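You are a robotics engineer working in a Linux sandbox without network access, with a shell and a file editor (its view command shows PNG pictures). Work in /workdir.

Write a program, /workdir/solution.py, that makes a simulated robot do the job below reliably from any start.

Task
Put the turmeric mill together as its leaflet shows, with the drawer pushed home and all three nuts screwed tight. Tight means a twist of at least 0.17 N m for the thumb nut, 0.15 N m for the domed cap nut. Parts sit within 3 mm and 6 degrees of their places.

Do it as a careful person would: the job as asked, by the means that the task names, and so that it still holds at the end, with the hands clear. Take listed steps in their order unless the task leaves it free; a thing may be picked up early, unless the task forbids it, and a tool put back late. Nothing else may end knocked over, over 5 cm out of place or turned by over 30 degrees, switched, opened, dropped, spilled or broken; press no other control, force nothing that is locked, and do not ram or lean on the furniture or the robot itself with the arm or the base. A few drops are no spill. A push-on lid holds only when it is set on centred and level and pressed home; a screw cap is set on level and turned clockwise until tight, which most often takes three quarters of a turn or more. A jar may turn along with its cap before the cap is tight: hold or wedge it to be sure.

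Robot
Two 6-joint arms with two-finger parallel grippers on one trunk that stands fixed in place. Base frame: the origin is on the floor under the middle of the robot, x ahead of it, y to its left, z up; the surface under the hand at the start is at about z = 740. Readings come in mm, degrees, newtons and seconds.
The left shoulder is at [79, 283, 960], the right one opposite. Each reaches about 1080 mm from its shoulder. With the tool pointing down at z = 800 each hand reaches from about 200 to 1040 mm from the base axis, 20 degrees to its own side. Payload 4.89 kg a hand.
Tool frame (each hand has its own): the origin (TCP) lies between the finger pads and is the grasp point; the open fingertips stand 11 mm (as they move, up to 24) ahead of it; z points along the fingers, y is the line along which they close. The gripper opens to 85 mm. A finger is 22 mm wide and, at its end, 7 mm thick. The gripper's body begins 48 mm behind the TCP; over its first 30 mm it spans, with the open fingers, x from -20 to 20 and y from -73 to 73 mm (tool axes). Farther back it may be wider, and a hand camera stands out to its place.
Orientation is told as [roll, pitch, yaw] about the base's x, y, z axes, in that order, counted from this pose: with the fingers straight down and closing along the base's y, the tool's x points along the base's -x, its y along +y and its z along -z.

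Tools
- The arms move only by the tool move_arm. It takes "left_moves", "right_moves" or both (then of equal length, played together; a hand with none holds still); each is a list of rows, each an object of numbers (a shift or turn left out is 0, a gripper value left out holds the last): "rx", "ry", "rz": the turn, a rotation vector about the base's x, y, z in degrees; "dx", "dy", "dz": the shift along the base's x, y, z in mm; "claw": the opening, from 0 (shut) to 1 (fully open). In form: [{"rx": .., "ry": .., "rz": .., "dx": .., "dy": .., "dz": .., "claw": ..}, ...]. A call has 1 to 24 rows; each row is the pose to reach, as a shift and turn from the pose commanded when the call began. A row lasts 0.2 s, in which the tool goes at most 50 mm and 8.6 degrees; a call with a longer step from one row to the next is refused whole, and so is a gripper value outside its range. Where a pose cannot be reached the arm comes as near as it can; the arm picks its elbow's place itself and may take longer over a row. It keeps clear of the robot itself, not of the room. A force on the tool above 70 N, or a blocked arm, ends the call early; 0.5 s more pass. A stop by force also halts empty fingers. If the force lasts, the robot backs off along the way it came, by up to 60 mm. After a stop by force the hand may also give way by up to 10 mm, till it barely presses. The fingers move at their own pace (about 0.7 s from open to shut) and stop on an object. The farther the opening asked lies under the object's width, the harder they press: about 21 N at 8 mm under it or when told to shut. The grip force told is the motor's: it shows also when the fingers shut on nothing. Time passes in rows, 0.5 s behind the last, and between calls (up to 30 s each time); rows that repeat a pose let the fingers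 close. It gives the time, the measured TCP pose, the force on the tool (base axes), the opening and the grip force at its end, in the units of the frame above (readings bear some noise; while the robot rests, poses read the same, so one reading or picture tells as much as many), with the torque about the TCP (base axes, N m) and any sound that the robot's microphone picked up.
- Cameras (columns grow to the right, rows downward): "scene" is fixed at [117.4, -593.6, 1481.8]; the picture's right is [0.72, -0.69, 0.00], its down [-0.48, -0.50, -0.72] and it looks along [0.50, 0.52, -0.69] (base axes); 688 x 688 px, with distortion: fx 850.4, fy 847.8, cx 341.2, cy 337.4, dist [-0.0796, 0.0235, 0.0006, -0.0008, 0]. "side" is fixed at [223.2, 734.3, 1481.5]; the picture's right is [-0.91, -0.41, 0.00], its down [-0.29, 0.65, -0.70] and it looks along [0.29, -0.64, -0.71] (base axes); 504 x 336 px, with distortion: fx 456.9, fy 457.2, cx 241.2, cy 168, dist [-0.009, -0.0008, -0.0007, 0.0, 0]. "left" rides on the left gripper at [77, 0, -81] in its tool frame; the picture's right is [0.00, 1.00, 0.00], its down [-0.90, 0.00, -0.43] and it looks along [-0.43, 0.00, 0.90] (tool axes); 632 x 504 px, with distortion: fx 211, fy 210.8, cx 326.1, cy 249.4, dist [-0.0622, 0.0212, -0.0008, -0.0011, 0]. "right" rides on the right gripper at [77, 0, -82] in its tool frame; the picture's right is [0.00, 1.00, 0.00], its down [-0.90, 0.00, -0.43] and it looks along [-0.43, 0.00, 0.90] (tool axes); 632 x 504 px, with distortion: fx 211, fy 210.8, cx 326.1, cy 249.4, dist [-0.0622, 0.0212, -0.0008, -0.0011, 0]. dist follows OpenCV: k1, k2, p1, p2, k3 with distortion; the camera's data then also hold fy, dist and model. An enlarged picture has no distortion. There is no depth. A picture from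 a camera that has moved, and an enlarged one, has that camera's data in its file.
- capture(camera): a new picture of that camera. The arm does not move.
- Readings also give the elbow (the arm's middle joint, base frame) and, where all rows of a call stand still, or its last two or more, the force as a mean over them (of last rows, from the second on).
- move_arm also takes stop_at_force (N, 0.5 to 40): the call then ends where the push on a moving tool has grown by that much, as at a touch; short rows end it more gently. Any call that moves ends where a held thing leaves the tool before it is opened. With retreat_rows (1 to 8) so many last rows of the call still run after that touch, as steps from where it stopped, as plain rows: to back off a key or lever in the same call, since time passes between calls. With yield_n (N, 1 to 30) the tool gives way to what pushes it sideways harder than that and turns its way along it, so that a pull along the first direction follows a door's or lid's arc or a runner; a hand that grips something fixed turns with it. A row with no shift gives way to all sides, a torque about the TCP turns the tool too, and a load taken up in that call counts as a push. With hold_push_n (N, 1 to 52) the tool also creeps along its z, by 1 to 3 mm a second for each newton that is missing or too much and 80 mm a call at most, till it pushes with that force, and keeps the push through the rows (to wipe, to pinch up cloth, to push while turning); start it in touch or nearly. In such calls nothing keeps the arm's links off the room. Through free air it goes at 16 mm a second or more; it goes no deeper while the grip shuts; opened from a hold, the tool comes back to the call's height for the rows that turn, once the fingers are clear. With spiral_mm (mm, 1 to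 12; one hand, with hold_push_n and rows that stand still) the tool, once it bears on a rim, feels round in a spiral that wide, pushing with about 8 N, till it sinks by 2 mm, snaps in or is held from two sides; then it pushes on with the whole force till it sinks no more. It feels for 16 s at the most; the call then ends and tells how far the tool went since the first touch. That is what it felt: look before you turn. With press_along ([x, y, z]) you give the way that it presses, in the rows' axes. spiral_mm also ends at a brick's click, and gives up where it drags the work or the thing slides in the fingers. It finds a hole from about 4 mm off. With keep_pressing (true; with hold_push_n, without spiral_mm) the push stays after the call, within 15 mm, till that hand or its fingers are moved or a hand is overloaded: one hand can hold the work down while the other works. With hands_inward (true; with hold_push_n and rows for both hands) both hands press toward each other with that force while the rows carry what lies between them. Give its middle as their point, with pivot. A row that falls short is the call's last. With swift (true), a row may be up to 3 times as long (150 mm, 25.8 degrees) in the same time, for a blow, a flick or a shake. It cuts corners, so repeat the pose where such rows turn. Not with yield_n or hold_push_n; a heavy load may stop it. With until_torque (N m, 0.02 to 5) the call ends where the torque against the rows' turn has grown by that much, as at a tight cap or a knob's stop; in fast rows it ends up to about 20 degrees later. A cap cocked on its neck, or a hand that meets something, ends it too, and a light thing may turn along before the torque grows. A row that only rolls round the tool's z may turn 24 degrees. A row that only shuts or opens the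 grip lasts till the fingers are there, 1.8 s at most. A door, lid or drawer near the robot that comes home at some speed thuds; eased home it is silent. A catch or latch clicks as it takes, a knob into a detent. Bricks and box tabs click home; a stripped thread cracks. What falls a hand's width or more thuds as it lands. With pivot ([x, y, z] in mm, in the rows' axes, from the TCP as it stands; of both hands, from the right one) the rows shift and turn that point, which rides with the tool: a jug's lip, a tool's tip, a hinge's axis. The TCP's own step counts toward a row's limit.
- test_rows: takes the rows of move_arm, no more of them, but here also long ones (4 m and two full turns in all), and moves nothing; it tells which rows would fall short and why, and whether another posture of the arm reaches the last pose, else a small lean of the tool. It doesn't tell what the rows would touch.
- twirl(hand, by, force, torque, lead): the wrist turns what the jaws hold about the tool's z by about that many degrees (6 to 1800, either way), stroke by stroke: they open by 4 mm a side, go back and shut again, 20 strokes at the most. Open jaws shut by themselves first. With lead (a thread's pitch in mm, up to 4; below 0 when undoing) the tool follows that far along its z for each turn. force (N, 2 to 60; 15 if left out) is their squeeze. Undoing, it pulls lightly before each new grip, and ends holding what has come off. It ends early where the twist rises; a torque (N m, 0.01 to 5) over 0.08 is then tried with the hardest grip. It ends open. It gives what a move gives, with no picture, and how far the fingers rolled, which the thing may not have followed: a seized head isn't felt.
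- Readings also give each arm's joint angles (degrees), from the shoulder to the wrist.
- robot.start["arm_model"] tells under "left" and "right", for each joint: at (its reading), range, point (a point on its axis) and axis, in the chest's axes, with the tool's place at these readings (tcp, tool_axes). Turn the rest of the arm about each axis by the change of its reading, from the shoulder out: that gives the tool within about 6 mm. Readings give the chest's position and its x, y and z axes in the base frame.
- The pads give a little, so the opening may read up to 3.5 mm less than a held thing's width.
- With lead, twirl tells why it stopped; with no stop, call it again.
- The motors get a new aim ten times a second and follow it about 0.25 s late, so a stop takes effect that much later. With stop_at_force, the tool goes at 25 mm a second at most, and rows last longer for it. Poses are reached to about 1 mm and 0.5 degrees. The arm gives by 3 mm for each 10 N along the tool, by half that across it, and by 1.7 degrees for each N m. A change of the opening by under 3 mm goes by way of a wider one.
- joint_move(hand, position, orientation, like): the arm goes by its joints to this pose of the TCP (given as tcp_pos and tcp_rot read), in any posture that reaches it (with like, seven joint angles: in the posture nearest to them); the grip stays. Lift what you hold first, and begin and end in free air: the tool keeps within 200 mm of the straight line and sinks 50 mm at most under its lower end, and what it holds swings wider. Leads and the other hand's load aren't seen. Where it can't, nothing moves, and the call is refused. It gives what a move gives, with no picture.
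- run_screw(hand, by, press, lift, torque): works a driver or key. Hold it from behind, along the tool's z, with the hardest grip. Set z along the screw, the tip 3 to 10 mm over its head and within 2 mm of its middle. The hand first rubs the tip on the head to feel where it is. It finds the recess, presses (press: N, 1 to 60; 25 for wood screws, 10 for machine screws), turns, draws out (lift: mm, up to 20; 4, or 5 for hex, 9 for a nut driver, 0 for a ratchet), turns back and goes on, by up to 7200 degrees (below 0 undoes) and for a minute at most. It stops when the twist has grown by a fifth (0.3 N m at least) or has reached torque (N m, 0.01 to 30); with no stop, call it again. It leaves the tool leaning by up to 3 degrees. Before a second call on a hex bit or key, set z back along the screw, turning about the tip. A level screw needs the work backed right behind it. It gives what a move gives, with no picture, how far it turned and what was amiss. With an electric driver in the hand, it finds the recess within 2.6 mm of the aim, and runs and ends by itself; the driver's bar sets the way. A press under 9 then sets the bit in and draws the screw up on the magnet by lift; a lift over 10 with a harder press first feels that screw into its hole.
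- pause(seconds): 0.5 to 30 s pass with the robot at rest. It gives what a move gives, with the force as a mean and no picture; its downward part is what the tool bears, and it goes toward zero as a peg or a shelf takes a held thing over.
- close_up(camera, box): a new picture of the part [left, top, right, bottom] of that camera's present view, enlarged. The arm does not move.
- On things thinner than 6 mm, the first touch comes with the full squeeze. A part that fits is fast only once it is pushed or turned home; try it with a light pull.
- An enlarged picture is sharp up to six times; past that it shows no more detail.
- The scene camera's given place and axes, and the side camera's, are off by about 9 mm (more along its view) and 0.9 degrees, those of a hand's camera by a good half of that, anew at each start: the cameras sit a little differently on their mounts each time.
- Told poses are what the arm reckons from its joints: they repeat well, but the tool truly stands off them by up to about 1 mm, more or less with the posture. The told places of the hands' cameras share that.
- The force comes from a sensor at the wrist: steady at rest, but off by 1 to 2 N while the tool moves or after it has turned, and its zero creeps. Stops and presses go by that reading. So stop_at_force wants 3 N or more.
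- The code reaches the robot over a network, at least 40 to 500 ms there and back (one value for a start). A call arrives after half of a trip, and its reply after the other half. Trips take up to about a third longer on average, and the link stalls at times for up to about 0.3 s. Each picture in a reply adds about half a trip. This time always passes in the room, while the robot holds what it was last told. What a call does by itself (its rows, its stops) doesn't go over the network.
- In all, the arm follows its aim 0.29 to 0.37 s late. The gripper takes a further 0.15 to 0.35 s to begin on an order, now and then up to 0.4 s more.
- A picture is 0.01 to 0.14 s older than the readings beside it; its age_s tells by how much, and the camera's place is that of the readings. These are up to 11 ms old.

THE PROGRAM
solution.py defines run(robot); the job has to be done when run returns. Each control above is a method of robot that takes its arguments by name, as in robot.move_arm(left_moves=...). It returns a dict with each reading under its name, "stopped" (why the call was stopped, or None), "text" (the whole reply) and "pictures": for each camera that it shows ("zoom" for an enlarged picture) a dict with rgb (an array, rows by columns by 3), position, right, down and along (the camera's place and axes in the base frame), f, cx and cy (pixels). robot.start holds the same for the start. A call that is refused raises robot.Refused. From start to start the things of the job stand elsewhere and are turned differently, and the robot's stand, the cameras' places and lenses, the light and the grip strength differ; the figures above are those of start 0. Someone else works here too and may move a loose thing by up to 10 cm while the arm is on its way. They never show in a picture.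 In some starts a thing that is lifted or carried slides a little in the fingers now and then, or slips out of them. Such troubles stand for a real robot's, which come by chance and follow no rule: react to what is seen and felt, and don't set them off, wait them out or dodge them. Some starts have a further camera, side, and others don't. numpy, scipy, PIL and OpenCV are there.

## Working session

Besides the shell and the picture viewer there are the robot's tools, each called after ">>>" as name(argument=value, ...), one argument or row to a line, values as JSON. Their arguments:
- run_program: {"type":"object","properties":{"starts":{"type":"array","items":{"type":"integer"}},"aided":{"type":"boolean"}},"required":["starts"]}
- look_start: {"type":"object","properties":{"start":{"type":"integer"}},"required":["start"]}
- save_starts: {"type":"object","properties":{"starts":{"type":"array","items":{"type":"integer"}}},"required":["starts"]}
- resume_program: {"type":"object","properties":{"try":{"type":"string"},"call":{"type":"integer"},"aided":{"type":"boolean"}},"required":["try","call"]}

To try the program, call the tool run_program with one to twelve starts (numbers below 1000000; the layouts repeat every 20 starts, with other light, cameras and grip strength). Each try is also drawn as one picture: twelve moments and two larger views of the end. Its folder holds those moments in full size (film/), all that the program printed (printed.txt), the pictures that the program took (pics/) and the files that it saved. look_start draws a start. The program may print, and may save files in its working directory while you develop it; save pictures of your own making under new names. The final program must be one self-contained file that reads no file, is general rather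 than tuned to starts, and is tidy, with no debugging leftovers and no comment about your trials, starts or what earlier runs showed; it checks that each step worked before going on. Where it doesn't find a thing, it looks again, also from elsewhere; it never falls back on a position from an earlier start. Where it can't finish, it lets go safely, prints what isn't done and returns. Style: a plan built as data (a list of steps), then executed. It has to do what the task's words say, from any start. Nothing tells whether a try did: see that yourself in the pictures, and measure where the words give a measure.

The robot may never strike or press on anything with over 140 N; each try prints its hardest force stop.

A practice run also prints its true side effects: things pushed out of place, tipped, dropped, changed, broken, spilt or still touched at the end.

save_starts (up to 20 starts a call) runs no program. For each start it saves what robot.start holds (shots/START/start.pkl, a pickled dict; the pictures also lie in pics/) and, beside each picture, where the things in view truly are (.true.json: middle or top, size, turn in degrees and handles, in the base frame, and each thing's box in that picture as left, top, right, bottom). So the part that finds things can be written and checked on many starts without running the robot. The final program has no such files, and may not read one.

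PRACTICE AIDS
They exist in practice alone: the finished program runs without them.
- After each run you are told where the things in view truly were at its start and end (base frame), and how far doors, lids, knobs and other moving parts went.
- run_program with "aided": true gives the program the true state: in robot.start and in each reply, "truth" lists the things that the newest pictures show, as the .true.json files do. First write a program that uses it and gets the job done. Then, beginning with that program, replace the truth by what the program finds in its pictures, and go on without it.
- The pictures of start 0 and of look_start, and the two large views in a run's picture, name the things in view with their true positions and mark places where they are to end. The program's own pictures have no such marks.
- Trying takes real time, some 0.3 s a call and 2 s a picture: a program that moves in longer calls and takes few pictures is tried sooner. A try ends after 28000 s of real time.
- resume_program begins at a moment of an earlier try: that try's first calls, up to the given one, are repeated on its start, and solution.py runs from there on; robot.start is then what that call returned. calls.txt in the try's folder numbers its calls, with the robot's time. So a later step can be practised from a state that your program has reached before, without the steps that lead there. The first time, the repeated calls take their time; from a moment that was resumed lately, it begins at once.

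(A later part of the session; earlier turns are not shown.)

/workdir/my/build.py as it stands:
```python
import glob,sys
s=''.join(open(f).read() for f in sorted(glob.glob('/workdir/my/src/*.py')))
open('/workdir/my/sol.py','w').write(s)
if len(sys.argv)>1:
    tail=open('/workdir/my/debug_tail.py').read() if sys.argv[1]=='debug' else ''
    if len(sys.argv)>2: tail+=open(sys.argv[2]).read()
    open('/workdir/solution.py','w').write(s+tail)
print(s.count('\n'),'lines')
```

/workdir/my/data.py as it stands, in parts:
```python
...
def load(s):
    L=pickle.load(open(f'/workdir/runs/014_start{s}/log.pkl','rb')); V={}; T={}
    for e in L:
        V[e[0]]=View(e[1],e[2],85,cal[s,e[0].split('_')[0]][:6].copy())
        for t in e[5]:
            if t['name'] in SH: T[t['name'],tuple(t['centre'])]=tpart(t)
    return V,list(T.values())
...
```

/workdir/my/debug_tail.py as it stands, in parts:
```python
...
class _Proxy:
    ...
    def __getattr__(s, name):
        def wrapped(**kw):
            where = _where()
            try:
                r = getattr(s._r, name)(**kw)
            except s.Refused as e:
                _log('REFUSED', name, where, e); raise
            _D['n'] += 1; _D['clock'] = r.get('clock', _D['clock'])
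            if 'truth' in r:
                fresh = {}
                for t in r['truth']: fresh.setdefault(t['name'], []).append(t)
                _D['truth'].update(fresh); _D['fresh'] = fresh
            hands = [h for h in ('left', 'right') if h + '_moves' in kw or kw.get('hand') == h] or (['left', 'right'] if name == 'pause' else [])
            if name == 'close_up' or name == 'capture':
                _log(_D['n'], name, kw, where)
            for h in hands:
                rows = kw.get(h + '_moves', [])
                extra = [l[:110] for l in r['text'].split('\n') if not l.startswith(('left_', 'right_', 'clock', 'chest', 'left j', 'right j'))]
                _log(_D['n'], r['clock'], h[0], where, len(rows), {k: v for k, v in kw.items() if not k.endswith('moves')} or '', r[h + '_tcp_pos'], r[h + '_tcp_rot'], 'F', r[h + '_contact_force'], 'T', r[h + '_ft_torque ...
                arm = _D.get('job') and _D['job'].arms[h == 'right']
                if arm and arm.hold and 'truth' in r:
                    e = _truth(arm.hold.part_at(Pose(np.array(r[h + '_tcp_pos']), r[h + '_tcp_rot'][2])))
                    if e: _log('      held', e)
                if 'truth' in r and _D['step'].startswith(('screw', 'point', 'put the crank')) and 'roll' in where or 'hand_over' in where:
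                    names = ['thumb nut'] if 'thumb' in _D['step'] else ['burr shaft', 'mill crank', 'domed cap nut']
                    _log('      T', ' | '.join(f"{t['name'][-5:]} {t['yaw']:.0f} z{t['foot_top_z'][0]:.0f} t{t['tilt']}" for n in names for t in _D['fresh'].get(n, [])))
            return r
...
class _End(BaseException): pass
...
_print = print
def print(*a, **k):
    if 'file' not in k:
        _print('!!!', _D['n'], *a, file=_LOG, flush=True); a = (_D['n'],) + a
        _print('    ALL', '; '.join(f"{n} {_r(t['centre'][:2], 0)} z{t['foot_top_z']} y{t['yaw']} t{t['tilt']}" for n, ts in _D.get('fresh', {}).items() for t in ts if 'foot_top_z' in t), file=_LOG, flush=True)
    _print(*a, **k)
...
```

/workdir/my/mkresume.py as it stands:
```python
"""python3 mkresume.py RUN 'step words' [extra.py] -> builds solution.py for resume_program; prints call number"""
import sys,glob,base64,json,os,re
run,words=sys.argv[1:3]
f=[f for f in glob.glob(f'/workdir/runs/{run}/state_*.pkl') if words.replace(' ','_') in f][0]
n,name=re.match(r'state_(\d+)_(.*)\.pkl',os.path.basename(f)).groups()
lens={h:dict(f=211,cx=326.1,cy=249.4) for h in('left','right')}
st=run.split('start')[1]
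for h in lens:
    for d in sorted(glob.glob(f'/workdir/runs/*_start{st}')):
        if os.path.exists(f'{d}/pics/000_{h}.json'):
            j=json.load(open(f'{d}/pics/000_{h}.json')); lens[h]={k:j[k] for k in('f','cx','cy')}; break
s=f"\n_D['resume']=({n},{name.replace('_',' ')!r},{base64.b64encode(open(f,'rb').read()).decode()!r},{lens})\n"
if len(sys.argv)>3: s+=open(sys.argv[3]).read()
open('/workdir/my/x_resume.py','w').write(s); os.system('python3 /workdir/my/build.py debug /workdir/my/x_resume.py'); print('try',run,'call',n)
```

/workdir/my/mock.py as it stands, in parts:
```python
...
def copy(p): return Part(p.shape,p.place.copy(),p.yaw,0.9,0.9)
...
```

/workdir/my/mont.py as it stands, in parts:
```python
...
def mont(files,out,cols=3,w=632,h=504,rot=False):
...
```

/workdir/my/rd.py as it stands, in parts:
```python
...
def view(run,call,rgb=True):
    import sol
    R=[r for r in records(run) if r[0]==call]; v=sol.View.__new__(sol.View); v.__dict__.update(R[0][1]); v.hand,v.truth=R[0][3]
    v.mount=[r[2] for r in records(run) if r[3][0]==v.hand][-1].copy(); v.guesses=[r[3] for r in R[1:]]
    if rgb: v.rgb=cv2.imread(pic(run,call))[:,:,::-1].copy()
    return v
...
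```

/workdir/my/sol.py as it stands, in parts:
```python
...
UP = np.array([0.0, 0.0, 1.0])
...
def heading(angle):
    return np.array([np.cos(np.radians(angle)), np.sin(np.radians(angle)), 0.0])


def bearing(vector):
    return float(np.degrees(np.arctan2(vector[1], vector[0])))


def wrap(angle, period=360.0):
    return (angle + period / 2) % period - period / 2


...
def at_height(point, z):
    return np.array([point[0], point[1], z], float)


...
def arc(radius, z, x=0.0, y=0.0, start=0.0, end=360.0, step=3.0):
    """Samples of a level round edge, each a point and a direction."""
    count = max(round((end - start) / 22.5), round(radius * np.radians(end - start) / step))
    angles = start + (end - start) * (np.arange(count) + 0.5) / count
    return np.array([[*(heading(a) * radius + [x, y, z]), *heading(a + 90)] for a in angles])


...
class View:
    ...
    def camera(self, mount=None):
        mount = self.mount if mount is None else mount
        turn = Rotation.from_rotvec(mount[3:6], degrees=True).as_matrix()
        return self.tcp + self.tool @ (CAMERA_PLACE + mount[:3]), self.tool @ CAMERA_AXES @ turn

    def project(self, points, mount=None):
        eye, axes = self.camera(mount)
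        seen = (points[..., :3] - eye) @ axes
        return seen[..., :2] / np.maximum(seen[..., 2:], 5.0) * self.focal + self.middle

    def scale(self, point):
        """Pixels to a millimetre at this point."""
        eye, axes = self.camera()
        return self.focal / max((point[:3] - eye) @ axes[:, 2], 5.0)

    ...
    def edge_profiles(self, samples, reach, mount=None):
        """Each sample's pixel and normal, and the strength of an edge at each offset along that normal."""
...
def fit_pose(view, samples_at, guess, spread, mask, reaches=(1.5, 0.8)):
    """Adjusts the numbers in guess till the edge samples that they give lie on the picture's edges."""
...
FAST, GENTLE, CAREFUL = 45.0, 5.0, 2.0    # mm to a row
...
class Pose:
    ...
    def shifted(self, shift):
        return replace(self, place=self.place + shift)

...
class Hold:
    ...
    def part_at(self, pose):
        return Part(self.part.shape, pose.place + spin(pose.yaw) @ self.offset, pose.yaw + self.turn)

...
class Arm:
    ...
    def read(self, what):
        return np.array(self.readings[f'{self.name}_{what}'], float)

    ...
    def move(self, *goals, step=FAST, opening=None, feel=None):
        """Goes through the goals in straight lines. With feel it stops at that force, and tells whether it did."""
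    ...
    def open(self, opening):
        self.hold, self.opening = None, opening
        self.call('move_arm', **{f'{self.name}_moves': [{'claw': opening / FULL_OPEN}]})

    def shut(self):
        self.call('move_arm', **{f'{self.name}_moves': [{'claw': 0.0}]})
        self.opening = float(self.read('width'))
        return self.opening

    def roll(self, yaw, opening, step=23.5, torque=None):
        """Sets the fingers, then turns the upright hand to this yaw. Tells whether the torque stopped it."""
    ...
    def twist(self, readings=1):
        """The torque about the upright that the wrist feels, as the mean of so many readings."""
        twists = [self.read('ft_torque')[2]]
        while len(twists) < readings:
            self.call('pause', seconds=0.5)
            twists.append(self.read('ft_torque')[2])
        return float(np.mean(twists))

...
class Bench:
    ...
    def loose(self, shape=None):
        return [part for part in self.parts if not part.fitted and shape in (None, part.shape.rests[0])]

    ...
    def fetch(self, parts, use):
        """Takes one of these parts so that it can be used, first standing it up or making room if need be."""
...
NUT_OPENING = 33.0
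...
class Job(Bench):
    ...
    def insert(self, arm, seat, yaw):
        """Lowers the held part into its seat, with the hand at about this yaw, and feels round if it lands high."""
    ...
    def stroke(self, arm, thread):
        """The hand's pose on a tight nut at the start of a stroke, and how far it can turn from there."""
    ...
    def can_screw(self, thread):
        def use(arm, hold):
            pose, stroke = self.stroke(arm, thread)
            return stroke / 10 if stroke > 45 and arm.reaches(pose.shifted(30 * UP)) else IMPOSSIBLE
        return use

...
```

```bash
cd /workdir/runs; wc 011_start0/printed.txt 012_start0/printed.txt 013_start0/printed.txt; head -c 5000 013_start0/printed.txt | cut -c1-230; ls /workdir/start0 /workdir/start0/pics /workdir/shots/0 /workdir/shots/0/pics
```

```text
   77  1362  7465 011_start0/printed.txt
   68   990  5600 012_start0/printed.txt
  186  3471 19008 013_start0/printed.txt
  331  5823 32073 total
1 lift l 353.5 [567.4, 71.7, 942.4] [0.1, -60.1, -90.0] F [-0.3, 0.1, -1.2] T [-0.01, -0.02, 0.02] w 23.7 20.5  
     TRUTH domed cap nut [568.0, -17.0, 927.0] 103.0 0 [917.0, 938.0] {}
     TRUTH mill crank [568.0, 22.0, 924.0] 90.0 2 [903.0, 944.0] {}
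     TRUTH burr shaft [568.0, -17.0, 863.0] 75.0 0 [800.0, 926.0] {}
3 strokes r 360.4 [569.2, -17.9, 944.9] [0.2, -0.2, -169.6] F [-0.7, 0.2, -0.3] T [-0.01, -0.1, 0.01] w 33.3 0.0  
4 rel r 361.6 [569.3, -17.9, 945.1] [-0.1, 0.3, -169.8] F [-0.9, 0.0, -0.5] T [0.01, -0.13, 0.02] w 33.3 0.0  
5 strokes r 367.6 [569.7, -18.1, 944.5] [-0.3, 0.0, -169.9] F [-0.3, 0.4, -0.5] T [-0.04, -0.04, 0.01] w 33.3 0.1  
6 rel r 369.0 [569.5, -18.2, 943.9] [-0.3, 0.0, -169.8] F [-0.8, -0.1, -0.6] T [0.04, -0.11, 0.0] w 33.3 0.0  
7 strokes r 375.0 [569.4, -17.2, 944.0] [-0.2, -0.2, -169.9] F [-0.2, 0.2, 0.0] T [-0.01, -0.04, 0.02] w 33.3 0.0  
8 rel r 376.1 [569.3, -17.2, 942.9] [-0.2, -0.1, -170.1] F [-1.2, 0.2, 0.2] T [0.01, -0.19, 0.01] w 33.3 0.0  
9 strokes r 381.9 [569.6, -17.3, 943.1] [-0.1, -0.1, -169.9] F [0.2, 0.5, -0.4] T [-0.06, 0.03, 0.0] w 32.8 0.1  
10 rel r 383.2 [569.6, -17.3, 943.2] [-0.1, -0.1, -170.1] F [0.2, 0.3, -0.3] T [-0.02, 0.04, -0.01] w 32.8 0.2  
11 strokes r 389.1 [569.4, -17.6, 942.4] [-0.3, -0.1, -169.8] F [-0.4, -0.1, -0.5] T [0.04, -0.06, 0.02] w 32.8 0.0  
12 rel r 390.3 [569.4, -17.6, 942.4] [-0.3, -0.1, -170.0] F [-0.8, -0.2, -0.7] T [0.06, -0.11, 0.01] w 32.8 0.1  
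     TRUTH domed cap nut [569.0, -17.0, 926.0] 109.0 0 [915.0, 936.0] {}
     TRUTH mill crank [568.0, 22.0, 923.0] 91.0 1 [903.0, 942.0] {}
     TRUTH burr shaft [569.0, -17.0, 863.0] -165.0 0 [800.0, 926.0] {}
14 claw r 392.4 [569.3, -17.5, 942.5] [-0.4, -0.1, -170.0] F [-0.8, 0.8, -0.9] T [0.04, -0.09, 0.02] w 23.7 20.6  
15 fwd r 395.3 [569.1, -17.2, 942.4] [-0.2, -0.2, -26.0] F [2.8, 3.2, -4.1] T [-0.41, 0.21, -0.06] w 22.9 20.5  
16 back r 398.7 [568.9, -18.2, 942.2] [0.0, 0.0, -169.6] F [-0.1, -0.2, 0.5] T [0.03, 0.0, 0.02] w 33.3 0.1  
17 rel r 399.9 [569.2, -18.0, 941.2] [0.0, -0.1, -169.8] F [-0.7, -0.3, 1.1] T [0.04, -0.1, 0.0] w 33.3 0.0  
18 claw r 401.8 [569.1, -17.5, 941.3] [-0.1, -0.1, -169.8] F [-0.5, 0.7, 1.0] T [0.12, -0.03, 0.0] w 22.9 20.5  
19 fwd r 404.9 [569.2, -17.5, 941.2] [-0.1, 0.0, -25.9] F [4.1, 3.3, -5.0] T [-0.49, 0.33, -0.05] w 22.9 20.3  
20 back r 408.3 [569.3, -17.6, 941.6] [-0.3, -0.1, -169.9] F [-0.2, 0.5, 0.2] T [-0.09, -0.02, 0.0] w 33.3 0.1  
21 rel r 409.5 [569.4, -17.6, 940.8] [-0.3, -0.1, -169.9] F [-0.2, 0.6, 0.4] T [-0.09, 0.0, 0.0] w 33.3 0.1  
22 claw r 411.1 [569.4, -17.5, 940.8] [-0.3, -0.1, -169.9] F [-0.1, 0.9, 0.4] T [-0.09, -0.01, 0.01] w 22.9 20.8  
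23 fwd r 414.2 [569.2, -17.3, 940.4] [-0.1, 0.0, -25.9] F [3.8, 2.7, -5.3] T [-0.33, 0.27, -0.04] w 22.9 20.5  
24 back r 417.6 [569.5, -17.4, 940.7] [-0.2, -0.2, -169.7] F [0.5, 0.0, 0.0] T [-0.05, 0.03, -0.01] w 33.3 0.2  
25 rel r 418.9 [569.5, -17.3, 940.7] [-0.2, -0.2, -169.9] F [0.6, 0.3, 0.4] T [-0.08, 0.04, -0.01] w 33.3 0.1  
26 claw r 420.5 [569.5, -17.3, 940.7] [-0.3, -0.2, -169.9] F [0.2, 0.2, 0.1] T [-0.03, -0.01, 0.0] w 22.9 20.6  
27 fwd r 423.9 [569.2, -17.3, 940.5] [-0.3, -0.1, -26.1] F [3.2, 2.6, -4.8] T [-0.38, 0.26, -0.05] w 22.9 20.6  
28 back r 427.6 [569.4, -17.3, 940.4] [-0.1, -0.1, -169.5] F [0.4, -0.2, -0.8] T [0.03, 0.1, -0.01] w 33.3 0.0  
29 rel r 428.9 [569.5, -17.5, 939.4] [-0.1, -0.1, -169.8] F [0.3, 0.1, -0.8] T [-0.03, 0.07, -0.01] w 33.3 0.1  
30 claw r 430.7 [569.4, -17.3, 939.4] [-0.1, -0.1, -169.8] F [0.0, 0.6, -0.6] T [0.03, 0.05, -0.02] w 22.9 21.3  
31 fwd r 433.9 [569.7, -17.6, 939.3] [-0.1, -0.1, -25.7] F [3.0, 3.3, -4.9] T [-0.26, 0.34, -0.04] w 22.9 21.1  
32 back r 437.3 [569.5, -18.3, 940.1] [-0.4, 0.1, -169.9] F [0.5, 0.6, -0.6] T [-0.06, 0.08, 0.01] w 33.3 0.2  
33 rel r 438.4 [569.3, -18.3, 939.0] [-0.4, 0.1, -170.0] F [0.0, 0.4, -0.2] T [-0.05, 0.0, 0.03] w 33.3 0.1  
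34 claw r 440.3 [569.3, -17.8, 939.1] [-0.4, 0.1, -170.1] F [0.1, 1.0, 0.4] T [-0.02, 0.02, 0.0] w 22.9 20.3  
35 fwd r 444.1 [569.0, -17.4, 938.8] [-0.4, 0.0, -26.0] F [2.8, 2.2, -5.7] T [-0.28, 0.21, -0.04] w 22.9 21.2  
36 back r 447.6 [569.0, -17.6, 938.9] [-0.1, 0.0, -170.0] F [-0.4, 0.0, -0.7] T [0.0, -0.05, 0.0] w 33.3 0.1  
37 rel r 448.8 [569.0, -17.6, 938.9] [-0.1, 0.0, -170.2] F [-0.2, -0.1, -0.7] T [0.01, -0.03, 0.0] w 33.3 0.1  
38 claw r 450.7 [569.0, -17.5, 938.9] [-0.1, 0.1, -170.2] F [0.0, 0.2, -0.8] T [0.05, -0.01, 0.0] w 22.9 20.7  
39 fwd r 453.9 [569.6, -17.5, 939.0] [-0.1, 0.1, -26.1] F [2.7, 4.0, -4.4] T [-0.26, 0.33, -0.06] w 22.9 20.8  
40 back r 457.3 [569.2, -18.2, 938.8] [-0.1, 0.1, -169.9] F [-0.7, -0.1, 0.9] T [0.01, -0.09, -0.01] w 33.3 0.1  
41 rel r 458.5 [569.4, -18.2, 937.8] [-0.1, 0.1, -170.1] F [0.2, 0.4, 0.7] T [-0.04, 0.05, 0.02] w 33.3 0.1  
42 claw r 460.1 [569.3, -17.8, 938.0] [-0.2, 0.2, -170.1] F [0.2, 2.0, 1.5] T [0.09, 0.09, 0.0] w 22.9 20.8  
43 fwd r 463.1 [569.2, -17.7, 937.6] [-0.1, 0.0, -26.1] F [2.5, 1.6, -5.1
/workdir/shots/0:
pics
start.pkl

/workdir/shots/0/pics:
000_left.json
000_left.png
000_left.true.json
000_right.json
000_right.png
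000_right.true.json
000_scene.json
000_scene.png
000_scene.true.json
000_side.json
000_side.png
000_side.true.json

/workdir/start0:
pics

/workdir/start0/pics:
000_left.json
000_left.png
000_right.json
000_right.png
000_scene.json
000_scene.png
000_side.json
000_side.png
```

```bash
cd /workdir; python3 - <<'E'
import json,glob
f=glob.glob('shots/0/pics/*scene.true.json')[0]
d=json.load(open(f))
d=d if isinstance(d,list) else d.get('things',d)
for t in d:
    if any(k in t['name'] for k in('shaft','crank','cap nut','collar','mill box')) or 'size' not in t: print(json.dumps(t)[:700])
print([t['name'] for t in d])
E
```

```text
{"name": "mill box", "centre": [568.0, -17.0, 787.0], "size": [150.0, 150.0, 94.0], "yaw": -97.0, "tilt": 0, "foot_top_z": [740.0, 834.0], "box": [195, 276, 366, 439]}
{"name": "burr shaft", "centre": [729.0, 121.0, 803.0], "size": [30.0, 28.0, 126.0], "yaw": -95.0, "tilt": 0, "foot_top_z": [740.0, 866.0], "box": [295, 195, 316, 276]}
{"name": "grind collar", "centre": [708.0, 204.0, 746.0], "size": [40.0, 38.0, 13.0], "yaw": -127.0, "tilt": 0, "foot_top_z": [740.0, 753.0], "box": [242, 236, 271, 259]}
{"name": "mill crank", "centre": [701.0, -150.0, 758.0], "size": [101.0, 24.0, 37.0], "yaw": 114.0, "tilt": 0, "foot_top_z": [740.0, 777.0], "box": [396, 347, 475, 398]}
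{"name": "domed cap nut", "centre": [446.0, 17.0, 750.0], "size": [24.0, 23.0, 21.0], "yaw": -54.0, "tilt": 0, "foot_top_z": [740.0, 761.0], "box": [172, 395, 193, 416]}
{"name": "compress cloth", "centre": [773.0, 625.0, 749.0], "corners": [[662.0, 769.0, 741.0], [669.0, 489.0, 741.0], [868.0, 497.0, 741.0], [856.0, 767.0, 744.0]], "top_z": 774.0, "own_corners": [[662.0, 769.0, 741.0], [856.0, 767.0, 744.0], [868.0, 497.0, 741.0], [669.0, 489.0, 741.0]], "lies_open": 0.45}
['mill box', 'mill drawer', 'ring burr', 'burr shaft', 'mill hopper', 'hopper lid', 'grind collar', 'mill crank', 'thumb nut', 'thumb nut', 'domed cap nut', 'compress cloth', 'day turntable', 'mill leaflet']
```

```bash
cd /workdir/runs; grep -n TRUTH 013_start0/printed.txt | grep -v thumb | awk '{print $1,$4,$(NF-4),$(NF-3),$(NF-2)}' | tr '\n' ';' | cut -c1-1500; echo; sed -n 50,125p 013_start0/printed.txt | grep -E 'fwd|TRUTH|tight|torq' | cut -c1-150 | head -50; echo; grep -E 'TRUTH (mill crank|burr shaft)' 011_start0/printed.txt 012_start0/printed.txt | cut -c1-140
```

```text
2: cap 103.0 0 [917.0,;3: crank 90.0 2 [903.0,;4: shaft 75.0 0 [800.0,;15: cap 109.0 0 [915.0,;16: crank 91.0 1 [903.0,;17: shaft -165.0 0 [800.0,;50: cap -170.0 0 [913.0,;51: crank 91.0 0 [903.0,;52: shaft -150.0 0 [800.0,;58: cap 143.0 0 [913.0,;59: crank 91.0 0 [903.0,;60: shaft -150.0 0 [800.0,;67: cap 108.0 0 [913.0,;68: crank 90.0 0 [903.0,;69: shaft -151.0 0 [800.0,;74: cap 111.0 0 [913.0,;75: crank 91.0 0 [903.0,;76: shaft -151.0 0 [800.0,;78: cap 114.0 0 [913.0,;79: crank 91.0 0 [903.0,;80: shaft -151.0 0 [800.0,;82: cap 114.0 0 [913.0,;83: crank 91.0 0 [903.0,;84: shaft -150.0 0 [800.0,;86: cap 114.0 0 [913.0,;87: crank 91.0 0 [903.0,;88: shaft -150.0 0 [800.0,;90: cap 114.0 0 [913.0,;91: crank 91.0 0 [903.0,;92: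 shaft -150.0 0 [800.0,;95: cap 114.0 0 [913.0,;96: crank 91.0 0 [903.0,;97: shaft -150.0 0 [800.0,;103: cap 63.0 0 [913.0,;104: crank 39.0 0 [903.0,;105: shaft 158.0 0 [800.0,;117: -22.0, ([617.0, -79.0, 836.0],;120: -22.0, ([617.0, -79.0, 835.0],;129: -22.0, ([617.0, -79.0, 834.0],;138: -22.0, ([617.0, -79.0, 832.0],;164: -22.0, ([617.0, -80.0, 830.0],;168: -22.0, ([617.0, -80.0, 830.0],;174: -22.0, ([617.0, -80.0, 830.0],;180: -22.0, ([617.0, -80.0, 830.0],;184: cap 63.0 0 [913.0,;185: crank 39.0 0 [903.0,;186: shaft 158.0 0 [800.0,;

     TRUTH domed cap nut [569.0, -17.0, 924.0] -170.0 0 [913.0, 935.0] {}
     TRUTH mill crank [568.0, 22.0, 922.0] 91.0 0 [903.0, 941.0] {}
     TRUTH burr shaft [569.0, -17.0, 863.0] -150.0 0 [800.0, 926.0] {}
     TRUTH domed cap nut [568.0, -17.0, 924.0] 143.0 0 [913.0, 934.0] {}
     TRUTH mill crank [568.0, 22.0, 922.0] 91.0 0 [903.0, 940.0] {}
     TRUTH burr shaft [569.0, -17.0, 863.0] -150.0 0 [800.0, 926.0] {}
     TRUTH domed cap nut [568.0, -17.0, 924.0] 108.0 0 [913.0, 934.0] {}
     TRUTH mill crank [568.0, 22.0, 922.0] 90.0 0 [903.0, 941.0] {}
     TRUTH burr shaft [568.0, -17.0, 863.0] -151.0 0 [800.0, 926.0] {}
     TRUTH domed cap nut [568.0, -17.0, 924.0] 111.0 0 [913.0, 934.0] {}
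     TRUTH mill crank [568.0, 22.0, 922.0] 91.0 0 [903.0, 941.0] {}
     TRUTH burr shaft [569.0, -17.0, 863.0] -151.0 0 [800.0, 926.0] {}
     TRUTH domed cap nut [568.0, -17.0, 924.0] 114.0 0 [913.0, 934.0] {}
     TRUTH mill crank [568.0, 22.0, 922.0] 91.0 0 [903.0, 941.0] {}
     TRUTH burr shaft [569.0, -17.0, 863.0] -151.0 0 [800.0, 926.0] {}
     TRUTH domed cap nut [568.0, -17.0, 924.0] 114.0 0 [913.0, 934.0] {}
     TRUTH mill crank [568.0, 22.0, 922.0] 91.0 0 [903.0, 941.0] {}
     TRUTH burr shaft [569.0, -17.0, 863.0] -150.0 0 [800.0, 926.0] {}
     TRUTH domed cap nut [568.0, -17.0, 924.0] 114.0 0 [913.0, 934.0] {}
     TRUTH mill crank [568.0, 22.0, 922.0] 91.0 0 [903.0, 940.0] {}
     TRUTH burr shaft [568.0, -17.0, 863.0] -150.0 0 [800.0, 926.0] {}
     TRUTH domed cap nut [568.0, -17.0, 924.0] 114.0 0 [913.0, 934.0] {}
     TRUTH mill crank [568.0, 22.0, 922.0] 91.0 0 [903.0, 940.0] {}
     TRUTH burr shaft [568.0, -17.0, 863.0] -150.0 0 [800.0, 926.0] {}
     TRUTH domed cap nut [569.0, -16.0, 924.0] 114.0 0 [913.0, 934.0] {}
     TRUTH mill crank [569.0, 23.0, 922.0] 91.0 0 [903.0, 941.0] {}
     TRUTH burr shaft [569.0, -16.0, 863.0] -150.0 0 [800.0, 926.0] {}
     TRUTH domed cap nut [569.0, -16.0, 924.0] 63.0 0 [913.0, 934.0] {}
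     TRUTH mill crank [599.0, 8.0, 922.0] 39.0 0 [903.0, 941.0] {}
     TRUTH burr shaft [569.0, -16.0, 863.0] 158.0 0 [800.0, 926.0] {}
     TRUTH [([357.0, -22.0, 748.0], 46.0, 0), ([617.0, -79.0, 836.0], 117.0, 0)]
     TRUTH [([357.0, -22.0, 748.0], 46.0, 0), ([617.0, -79.0, 835.0], -59.0, 0)]

011_start0/printed.txt:     TRUTH burr shaft [568.0, -16.0, 863.0] -97.0 0 [800.0, 926.0] {}
011_start0/printed.txt:     TRUTH burr shaft [568.0, -17.0, 863.0] -97.0 0 [800.0, 926.0] {}
011_start0/printed.txt:     TRUTH burr shaft [568.0, -17.0, 863.0] -97.0 0 [800.0, 926.0] {}
011_start0/printed.txt:     TRUTH burr shaft [568.0, -17.0, 863.0] -97.0 0 [800.0, 926.0] {}
011_start0/printed.txt:     TRUTH burr shaft [568.0, -17.0, 863.0] -97.0 0 [800.0, 926.0] {}
011_start0/printed.txt:     TRUTH mill crank [701.0, -151.0, 982.0] 114.0 0 [964.0, 1001.0] {}
011_start0/printed.txt:     TRUTH burr shaft [568.0, -17.0, 863.0] -97.0 0 [800.0, 926.0] {}
011_start0/printed.txt:     TRUTH mill crank [564.0, -54.0, 922.0] -97.0 0 [903.0, 941.0] {}
011_start0/printed.txt:     TRUTH burr shaft [568.0, -16.0, 863.0] -97.0 0 [800.0, 926.0] {}
011_start0/printed.txt:     TRUTH mill crank [563.0, -60.0, 914.0] -96.0 17 [882.0, 947.0] {}
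011_start0/printed.txt:     TRUTH burr shaft [568.0, -18.0, 863.0] -97.0 1 [800.0, 927.0] {}
011_start0/printed.txt:     TRUTH mill crank [563.0, -60.0, 914.0] -96.0 17 [882.0, 947.0] {}
011_start0/printed.txt:     TRUTH burr shaft [568.0, -18.0, 863.0] -97.0 2 [800.0, 927.0] {}
011_start0/printed.txt:     TRUTH mill crank [566.0, -61.0, 914.0] -95.0 17 [881.0, 947.0] {}
011_start0/printed.txt:     TRUTH burr shaft [569.0, -18.0, 863.0] -95.0 2 [800.0, 927.0] {}
011_start0/printed.txt:     TRUTH mill crank [566.0, -61.0, 914.0] -95.0 17 [881.0, 947.0] {}
011_start0/printed.txt:     TRUTH burr shaft [569.0, -18.0, 863.0] -95.0 2 [800.0, 927.0] {}
011_start0/printed.txt:     TRUTH mill crank [566.0, -61.0, 914.0] -95.0 17 [881.0, 947.0] {}
011_start0/printed.txt:     TRUTH burr shaft [569.0, -18.0, 863.0] -95.0 2 [800.0, 927.0] {}
012_start0/printed.txt:     TRUTH mill crank [564.0, -56.0, 918.0] -97.0 6 [895.0, 942.0] {}
012_start0/printed.txt:     TRUTH burr shaft [568.0, -16.0, 863.0] -97.0 0 [800.0, 926.0] {}
012_start0/printed.txt:     TRUTH mill crank [564.0, -56.0, 924.0] -97.0 6 [901.0, 948.0] {}
012_start0/printed.txt:     TRUTH burr shaft [568.0, -16.0, 863.0] -97.0 0 [800.0, 926.0] {}
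012_start0/printed.txt:     TRUTH mill crank [569.0, 21.0, 921.0] 90.0 6 [897.0, 944.0] {}
012_start0/printed.txt:     TRUTH burr shaft [568.0, -18.0, 863.0] 71.0 0 [800.0, 926.0] {}
012_start0/printed.txt:     TRUTH mill crank [568.0, 21.0, 921.0] 90.0 6 [897.0, 944.0] {}
012_start0/printed.txt:     TRUTH burr shaft [568.0, -18.0, 863.0] 75.0 0 [800.0, 926.0] {}
012_start0/printed.txt:     TRUTH mill crank [568.0, 21.0, 921.0] 90.0 6 [897.0, 944.0] {}
012_start0/printed.txt:     TRUTH burr shaft [568.0, -18.0, 863.0] 75.0 0 [800.0, 926.0] {}
012_start0/printed.txt:     TRUTH mill crank [568.0, 22.0, 920.0] 90.0 6 [897.0, 944.0] {}
012_start0/printed.txt:     TRUTH burr shaft [568.0, -18.0, 863.0] 76.0 0 [800.0, 926.0] {}
012_start0/printed.txt:     TRUTH mill crank [568.0, 22.0, 920.0] 90.0 5 [897.0, 943.0] {}
012_start0/printed.txt:     TRUTH burr shaft [568.0, -18.0, 863.0] 73.0 0 [800.0, 926.0] {}
012_start0/printed.txt:     TRUTH mill crank [568.0, 22.0, 920.0] 90.0 5 [897.0, 943.0] {}
012_start0/printed.txt:     TRUTH burr shaft [568.0, -18.0, 863.0] 74.0 0 [800.0, 926.0] {}
012_start0/printed.txt:     TRUTH mill crank [568.0, 22.0, 920.0] 90.0 5 [897.0, 942.0] {}
012_start0/printed.txt:     TRUTH burr shaft [568.0, -18.0, 863.0] 75.0 0 [800.0, 926.0] {}
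```

View /workdir/start0/pics/000_scene.png

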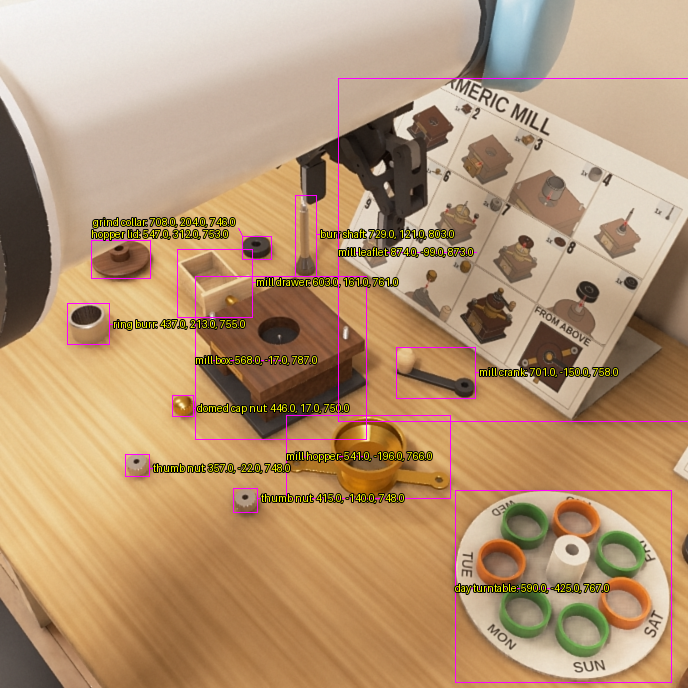

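```bash
cd /workdir/my
cat > x_hex.py <<'E'
def _T():
    d={n[-5:]:_D['truth'][n][0] for n in ('burr shaft','mill crank','domed cap nut')}
    return d['shaft']['yaw'],d['crank']['yaw'],d['p nut']['yaw'],d['p nut']['foot_top_z'][0],d['crank']['tilt']
def _probe(self, seat, thread):
    arm = self.fetch(self.loose(thread.seat.shape), self.can_screw(thread))
    self.insert(arm, thread.seat, self.stroke(arm, thread)[0].yaw)
    arm.hold.part.place = arm.hold.part_at(arm.aim).place
    nut, (start, stroke) = self.seated[thread.seat], self.stroke(arm, thread)
    start = replace(start, place=at_height(nut.place, start.place[2]))
    arm.roll(start.yaw - stroke, 0)
    for dz, step in ((0,23.5),(0,8),(-1.5,23.5),(1.5,23.5),(3,23.5),(3,8),(4.5,23.5),(6,23.5)):
        arm.roll(start.yaw, NUT_OPENING); arm.move(start, step=CAREFUL)
        z0=arm.twist(); f0=arm.read('contact_force'); arm.shut()
        if dz: arm.move(start.shifted(-dz*UP), step=CAREFUL)
        out=[]; T0=_T()
        for k in range(5):
            arm.roll(arm.aim.yaw-46, 0, step); T=_T(); f=arm.read('contact_force')-f0
            out.append(f"[s{wrap(T[0]-T0[0]):.0f} c{wrap(T[2]-T0[2]):.0f} rel{wrap(T[0]-T[1],60):.0f} Tz{(arm.twist()-z0)*100:.0f} F{np.hypot(*f[:2]):.0f},{f[2]:.0f}]"); T0=T
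        _print(dz,step,' '.join(out),'z',T[3],'t',T[4])
    raise _End()
PLAN=[(s[0],_probe,*s[2:]) if 'cap nut' in s[0] else s for s in PLAN]
E
python3 mkresume.py 020_start45 'screw the cap' x_hex.py
```

```text
1929 lines
try 020_start45 call 331
```

>>> resume_program(
  try="020_start45",
  call=331,
  aided=true,
)

```text
start 45: the program ran to its end; ended at 863 s after 80 calls; force stops 0; side effects: ml crank is still touched; ml top is still touched; picture: runs/021_start45/film.png
truly, at the start (base frame, mm): mill box middle [643.0, 107.0, 787.0], turned -86.0 degrees; mill drawer middle [424.0, 183.0, 761.0], turned 29.0 degrees; ring burr middle [649.0, 448.0, 755.0], turned -37.0 degrees; burr shaft middle [784.0, 242.0, 803.0], turned -60.0 degrees; mill hopper middle [697.0, -92.0, 766.0], turned -73.0 degrees; hopper lid middle [553.0, 272.0, 753.0], turned -115.0 degrees; grind collar middle [757.0, 361.0, 746.0], turned -43.0 degrees; mill crank middle [448.0, 32.0, 758.0], turned 88.0 degrees; thumb nut middle [818.0, 59.0, 748.0], turned -134.0 degrees; thumb nut middle [527.0, -208.0, 748.0], turned -178.0 degrees; domed cap nut middle [817.0, -94.0, 750.0], turned 4.0 degrees; day turntable middle [690.0, -325.0, 767.0], turned -90.0 degrees
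truly, at the end (base frame, mm): mill box middle [643.0, 107.0, 787.0], turned -87.0 degrees; mill drawer middle [611.0, 106.0, 773.0], turned -87.0 degrees; ring burr middle [642.0, 107.0, 815.0], turned -34.0 degrees; burr shaft middle [642.0, 108.0, 863.0], turned 81.0 degrees; mill hopper middle [642.0, 108.0, 844.0], turned -86.0 degrees; hopper lid middle [642.0, 107.0, 876.0], turned -111.0 degrees; grind collar middle [642.0, 107.0, 896.0], turned -39.0 degrees; mill crank middle [643.0, 146.0, 922.0], turned 90.0 degrees; thumb nut middle [702.0, 54.0, 830.0], turned -30.0 degrees; thumb nut middle [583.0, 159.0, 830.0], turned -140.0 degrees; domed cap nut middle [642.0, 108.0, 926.0], turned -156.0 degrees; mill leaflet middle [963.0, 45.0, 873.0], turned -91.0 degrees
0 23.5 [s-36 c-46 rel-13 Tz5 F1,-0] [s-23 c-46 rel25 Tz6 F3,-1] [s-35 c-46 rel-10 Tz14 F3,-1] [s-15 c-46 rel-25 Tz17 F5,-2] [s-15 c-46 rel20 Tz21 F6,-3] z 919.0 t 1
0 8 [s-42 c-46 rel-24 Tz3 F0,-0] [s-32 c-47 rel4 Tz6 F1,-1] [s-31 c-45 rel-26 Tz11 F4,-1] [s-13 c-47 rel21 Tz17 F3,-2] [s-33 c-46 rel-12 Tz20 F4,-2] z 918.0 t 1
-1.5 23.5 [s-46 c-47 rel1 Tz0 F1,-4] [s-43 c-45 rel19 Tz5 F2,-3] [s-46 c-47 rel-27 Tz12 F4,-4] [s-46 c-46 rel-13 Tz14 F4,-4] [s-44 c-46 rel3 Tz21 F5,-5] z 920.0 t 1
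1.5 23.5 [s-6 c-46 rel-2 Tz3 F0,2] [s-3 c-46 rel-5 Tz5 F1,2] [s-2 c-46 rel-6 Tz11 F2,1] [s0 c-46 rel-6 Tz17 F3,0] [s0 c-46 rel-7 Tz22 F4,0] z 918.0 t 1
3 23.5 [s0 c-46 rel-7 Tz8 F1,5] [s0 c-46 rel-6 Tz8 F1,2] [s0 c-46 rel-7 Tz14 F1,2] [s-1 c-46 rel-8 Tz18 F2,2] [s0 c-46 rel-8 Tz24 F3,2] z 917.0 t 1
3 8 [s0 c-46 rel-8 Tz3 F1,6] [s0 c-46 rel-8 Tz7 F1,5] [s0 c-46 rel-8 Tz15 F2,4] [s0 c-46 rel-8 Tz19 F2,2] [s0 c-46 rel-8 Tz22 F2,2] z 917.0 t 1
4.5 23.5 [s0 c-46 rel-9 Tz4 F1,8] [s0 c-47 rel-9 Tz8 F2,8] [s0 c-45 rel-8 Tz11 F3,7] [s0 c-46 rel-9 Tz18 F3,6] [s0 c-46 rel-9 Tz25 F4,6] z 916.0 t 1
6 23.5 [s0 c-45 rel-9 Tz3 F2,11] [s0 c-46 rel-9 Tz6 F1,9] [s0 c-46 rel-8 Tz9 F2,8] [s0 c-46 rel-9 Tz16 F2,8] [s0 c-45 rel-9 Tz20 F2,8] z 915.0 t 1
411 ended early
```

```bash
cd /workdir/my; cat rd.py; cat > hexdata.py <<'E'
import glob,pickle,re,os,numpy as np, rd
def data():
    out=[]
    for d in sorted(glob.glob('/workdir/runs/0[12][0-9]_*')):
        run=os.path.basename(d)
        if run<'016' or not os.path.exists(d+'/views.pkl') or run.startswith(('018','021')): continue
        try: V=pickle.load(open(d+'/views.pkl','rb'))
        except Exception: continue
        tr={n:w[1] for n,_,_,w in V if len(w)==2}
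        for n,_,_,w in V:
            if len(w)==4 and w[0]=='collar' and 'sits' in w[3] and tr.get(n) and 'burr shaft' in tr[n]:
                out.append((run,n,w[1],tr[n]['burr shaft'][0]['yaw']))
    return out
if __name__=='__main__':
    from sol import *; from mont import mont
    D=data(); print(len(D)); ims=[]
    for run,n,p,y in D[::3][:12]:
        v=rd.view(run,n); c=v.project(p+17*UP); h=int(16*v.scale(p)); im=cv2.getRectSubPix(v.rgb[:,:,::-1].copy(),(2*h,2*h),tuple(map(float,c))); ims.append(cv2.resize(im,(360,360),interpolation=cv2.INTER_CUBIC)); print(run,n,y,round(v.scale(p),1),end='; ')
    mont(ims,'a.jpg',4,360,360)
E
python3 hexdata.py
```

```text
"""run data: pic(run,call) -> path; view(run,call) -> View; CLI: python3 rd.py [-wN] out cols run:call,call ..."""
import glob,pickle,sys,re,cv2,numpy as np,functools
@functools.cache
def table(run):
    d=f'/workdir/runs/{run}'
    calls=[int(l.split()[0]) for l in open(d+'/log.txt') if re.match(r'\d+ close_up',l)]
    files=sorted(glob.glob(d+'/pics/*_zoom.png'),key=lambda f:int(f.split('/')[-1].split('_')[0]))
    return dict(zip(calls[::-1],files[::-1]))
def pic(run,call): return table(run)[call]
@functools.cache
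def records(run): return pickle.load(open(f'/workdir/runs/{run}/views.pkl','rb'))
def view(run,call,rgb=True):
    import sol
    R=[r for r in records(run) if r[0]==call]; v=sol.View.__new__(sol.View); v.__dict__.update(R[0][1]); v.hand,v.truth=R[0][3]
    v.mount=[r[2] for r in records(run) if r[3][0]==v.hand][-1].copy(); v.guesses=[r[3] for r in R[1:]]
    if rgb: v.rgb=cv2.imread(pic(run,call))[:,:,::-1].copy()
    return v
if __name__=='__main__':
    from mont import mont
    a=sys.argv[1:]; w=480
    if a[0].startswith('-w'): w=int(a[0][2:]); a=a[1:]
    L=[]
    for s in a[2:]:
        r,c=s.split(':')
        for k in c.split(','):
            im=cv2.imread(pic(r,int(k))); cv2.putText(im,f'{r}:{k}',(4,20),0,0.7,(255,0,0),2); L.append(im)
    mont(L,a[0],int(a[1]),w=w,h=int(w*504/632))
33
017_start1 368 -75.0 5.7; 017_start13 299 -82.0 6.0; 017_start4 309 -66.0 6.0; 019_start20 407 -101.0 5.8; 019_start26 288 -73.0 5.9; 019_start32 294 -114.0 6.0; 019_start36 292 -72.0 5.6; 020_start22 303 -90.0 5.8; 020_start42 349 -90.0 5.8; 020_start45 285 -57.0 5.8; 020_start48 304 -95.0 5.7; 
```

View /workdir/my/a.jpg

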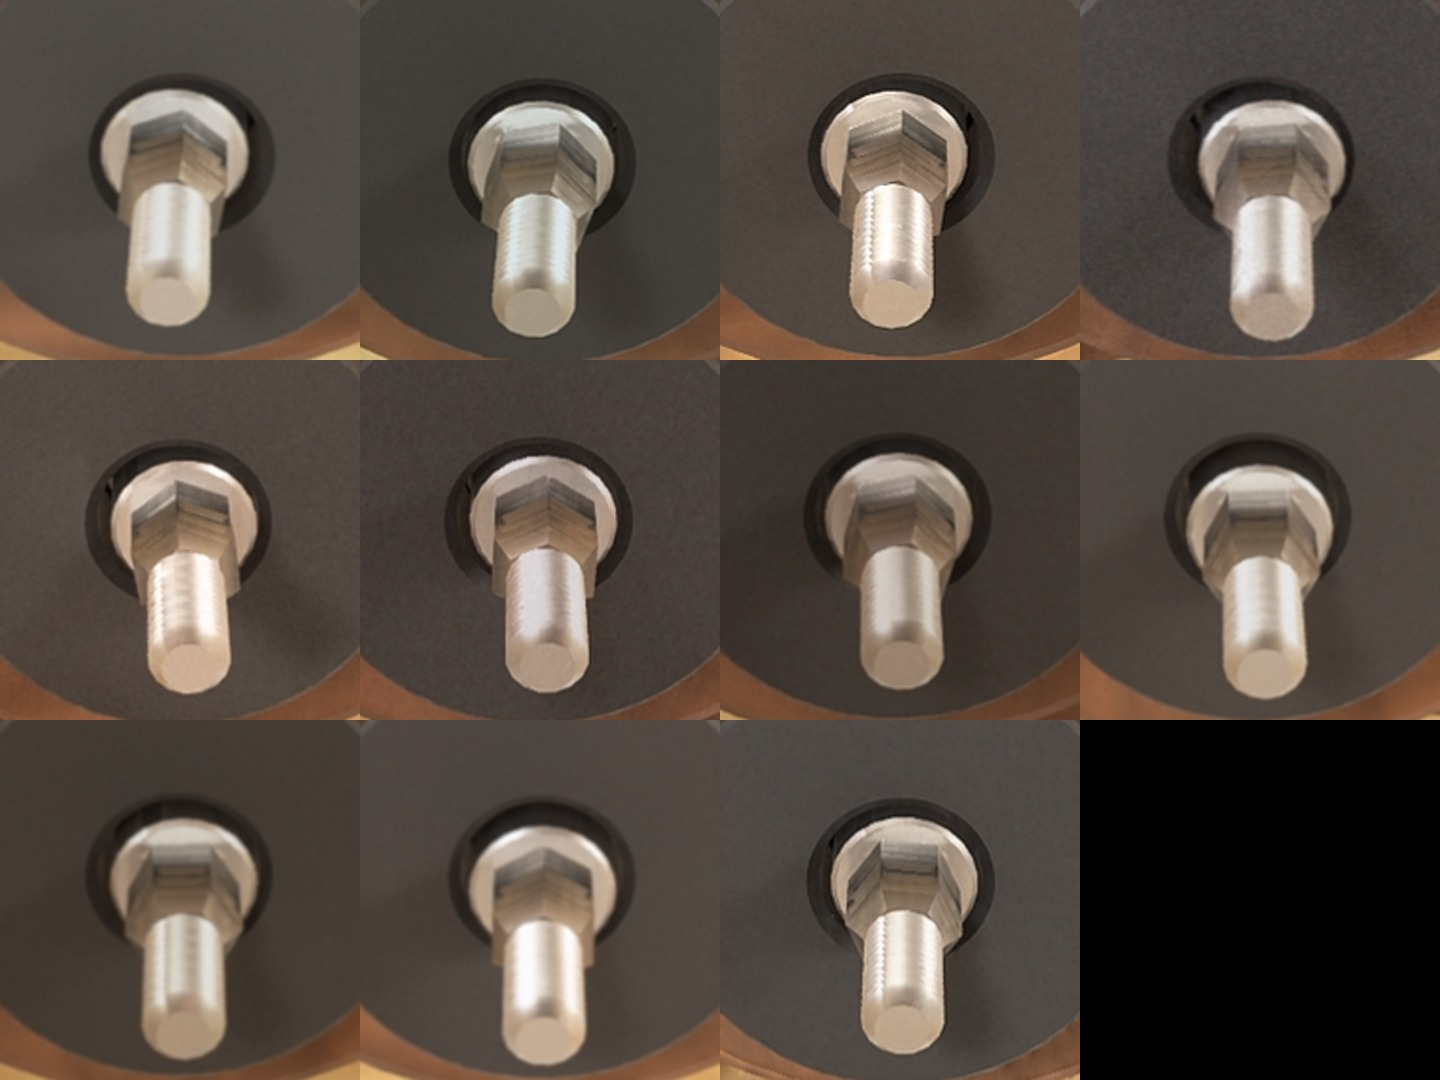

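```bash
cd /workdir/my; cat > t19.py <<'E'
from sol import *; import rd,hexdata,sys; from mont import mont
def model(eye, x, y, z, yaw, a=4.0, r=5.9):
    toward = bearing(eye - [x, y, z])
    bearings = toward + np.arange(-75, 76, 5.0)
    off = wrap(bearings - yaw - 30, 60)
    flats = [[*([x, y, z] + heading(b) * a / heading(o)[0]), *heading(b - o + 90)] for b, o in zip(bearings, off)]
    return np.vstack([flats, arc(r, z, x, y, toward - 90, toward + 90, 0.6)])
D=hexdata.data(); ims=[]; E=[]
for run,n,p,yt in D:
    v=rd.view(run,n); eye=v.camera()[0]; z=p[2]+14; mask=np.ones(v.rgb.shape[:2],np.float32)
    x,y,r=fit_pose(v,lambda q:model(eye,q[0],q[1],z,0,4,q[2])[31:],[p[0],p[1],5.9],[2,2,.1],mask,(1.5,.8,.4))
    fits=[fit_pose(v,lambda q:model(eye,q[0],q[1],z,q[2],q[3],r),[x,y,g,4.0],[1,1,60,.2],mask,(.5,.3,.3)) for g in range(0,60,15)]
    sc=[v.edge_profiles(model(eye,q[0],q[1],z,q[2],q[3],r)[:31],1)[3][:,2:-2].max(1).mean() for q in fits]
    q=fits[int(np.argmax(sc))]; E.append(wrap(q[2]-yt,60)); print(run[1:3]+run[9:],f'r{r:.2f} a{q[3]:.2f} e{E[-1]:.1f} s{max(sc):.2f}',end=' | ')
    im=cv2.resize(v.rgb[:,:,::-1],None,fx=4,fy=4,interpolation=cv2.INTER_CUBIC)
    for a,b in v.project(model(eye,q[0],q[1],z,q[2],q[3],r)): cv2.circle(im,(int(4*a+1.5),int(4*b+1.5)),1,(0,0,255),-1)
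    ims.append(cv2.getRectSubPix(im,(360,360),tuple(map(float,4*v.project(np.array([x,y,z]))))))
print(np.mean(E),np.std(E)); mont([ims[i] for i in np.argsort(-np.abs(E))[:6]],'a.jpg',3,360,360)
E
python3 t19.py
```

```text
Traceback (most recent call last):
  File "/workdir/my/t19.py", line 11, in <module>
    x,y,r=fit_pose(v,lambda q:model(eye,q[0],q[1],z,0,4,q[2])[31:],[p[0],p[1],5.9],[2,2,.1],mask,(1.5,.8,.4))
          ~~~~~~~~^^^^^^^^^^^^^^^^^^^^^^^^^^^^^^^^^^^^^^^^^^^^^^^^^^^^^^^^^^^^^^^^^^^^^^^^^^^^^^^^^^^^^^^^^^^
  File "/workdir/my/sol.py", line 605, in fit_pose
    values = least_squares(lambda v: np.r_[robust(view.edge_errors(samples_at(v), edges), reach / 4),
             ~~~~~~~~~~~~~^^^^^^^^^^^^^^^^^^^^^^^^^^^^^^^^^^^^^^^^^^^^^^^^^^^^^^^^^^^^^^^^^^^^^^^^^^^
  File "/workdir/my/sol.py", line 605, in <lambda>
    values = least_squares(lambda v: np.r_[robust(view.edge_errors(samples_at(v), edges), reach / 4),
                                                  ~~~~~~~~~~~~~~~~^^^^^^^^^^^^^^^^^^^^^^
  File "/workdir/my/sol.py", line 558, in edge_errors
    return ((self.project(samples, mount) - pixels) * normals).sum(1) * weight
             ~~~~~~~~~~~~~~~~~~~~~~~~~~~~~^~~~~~~~
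ValueError: operands could not be broadcast together with shapes (32,2) (31,2) 
```

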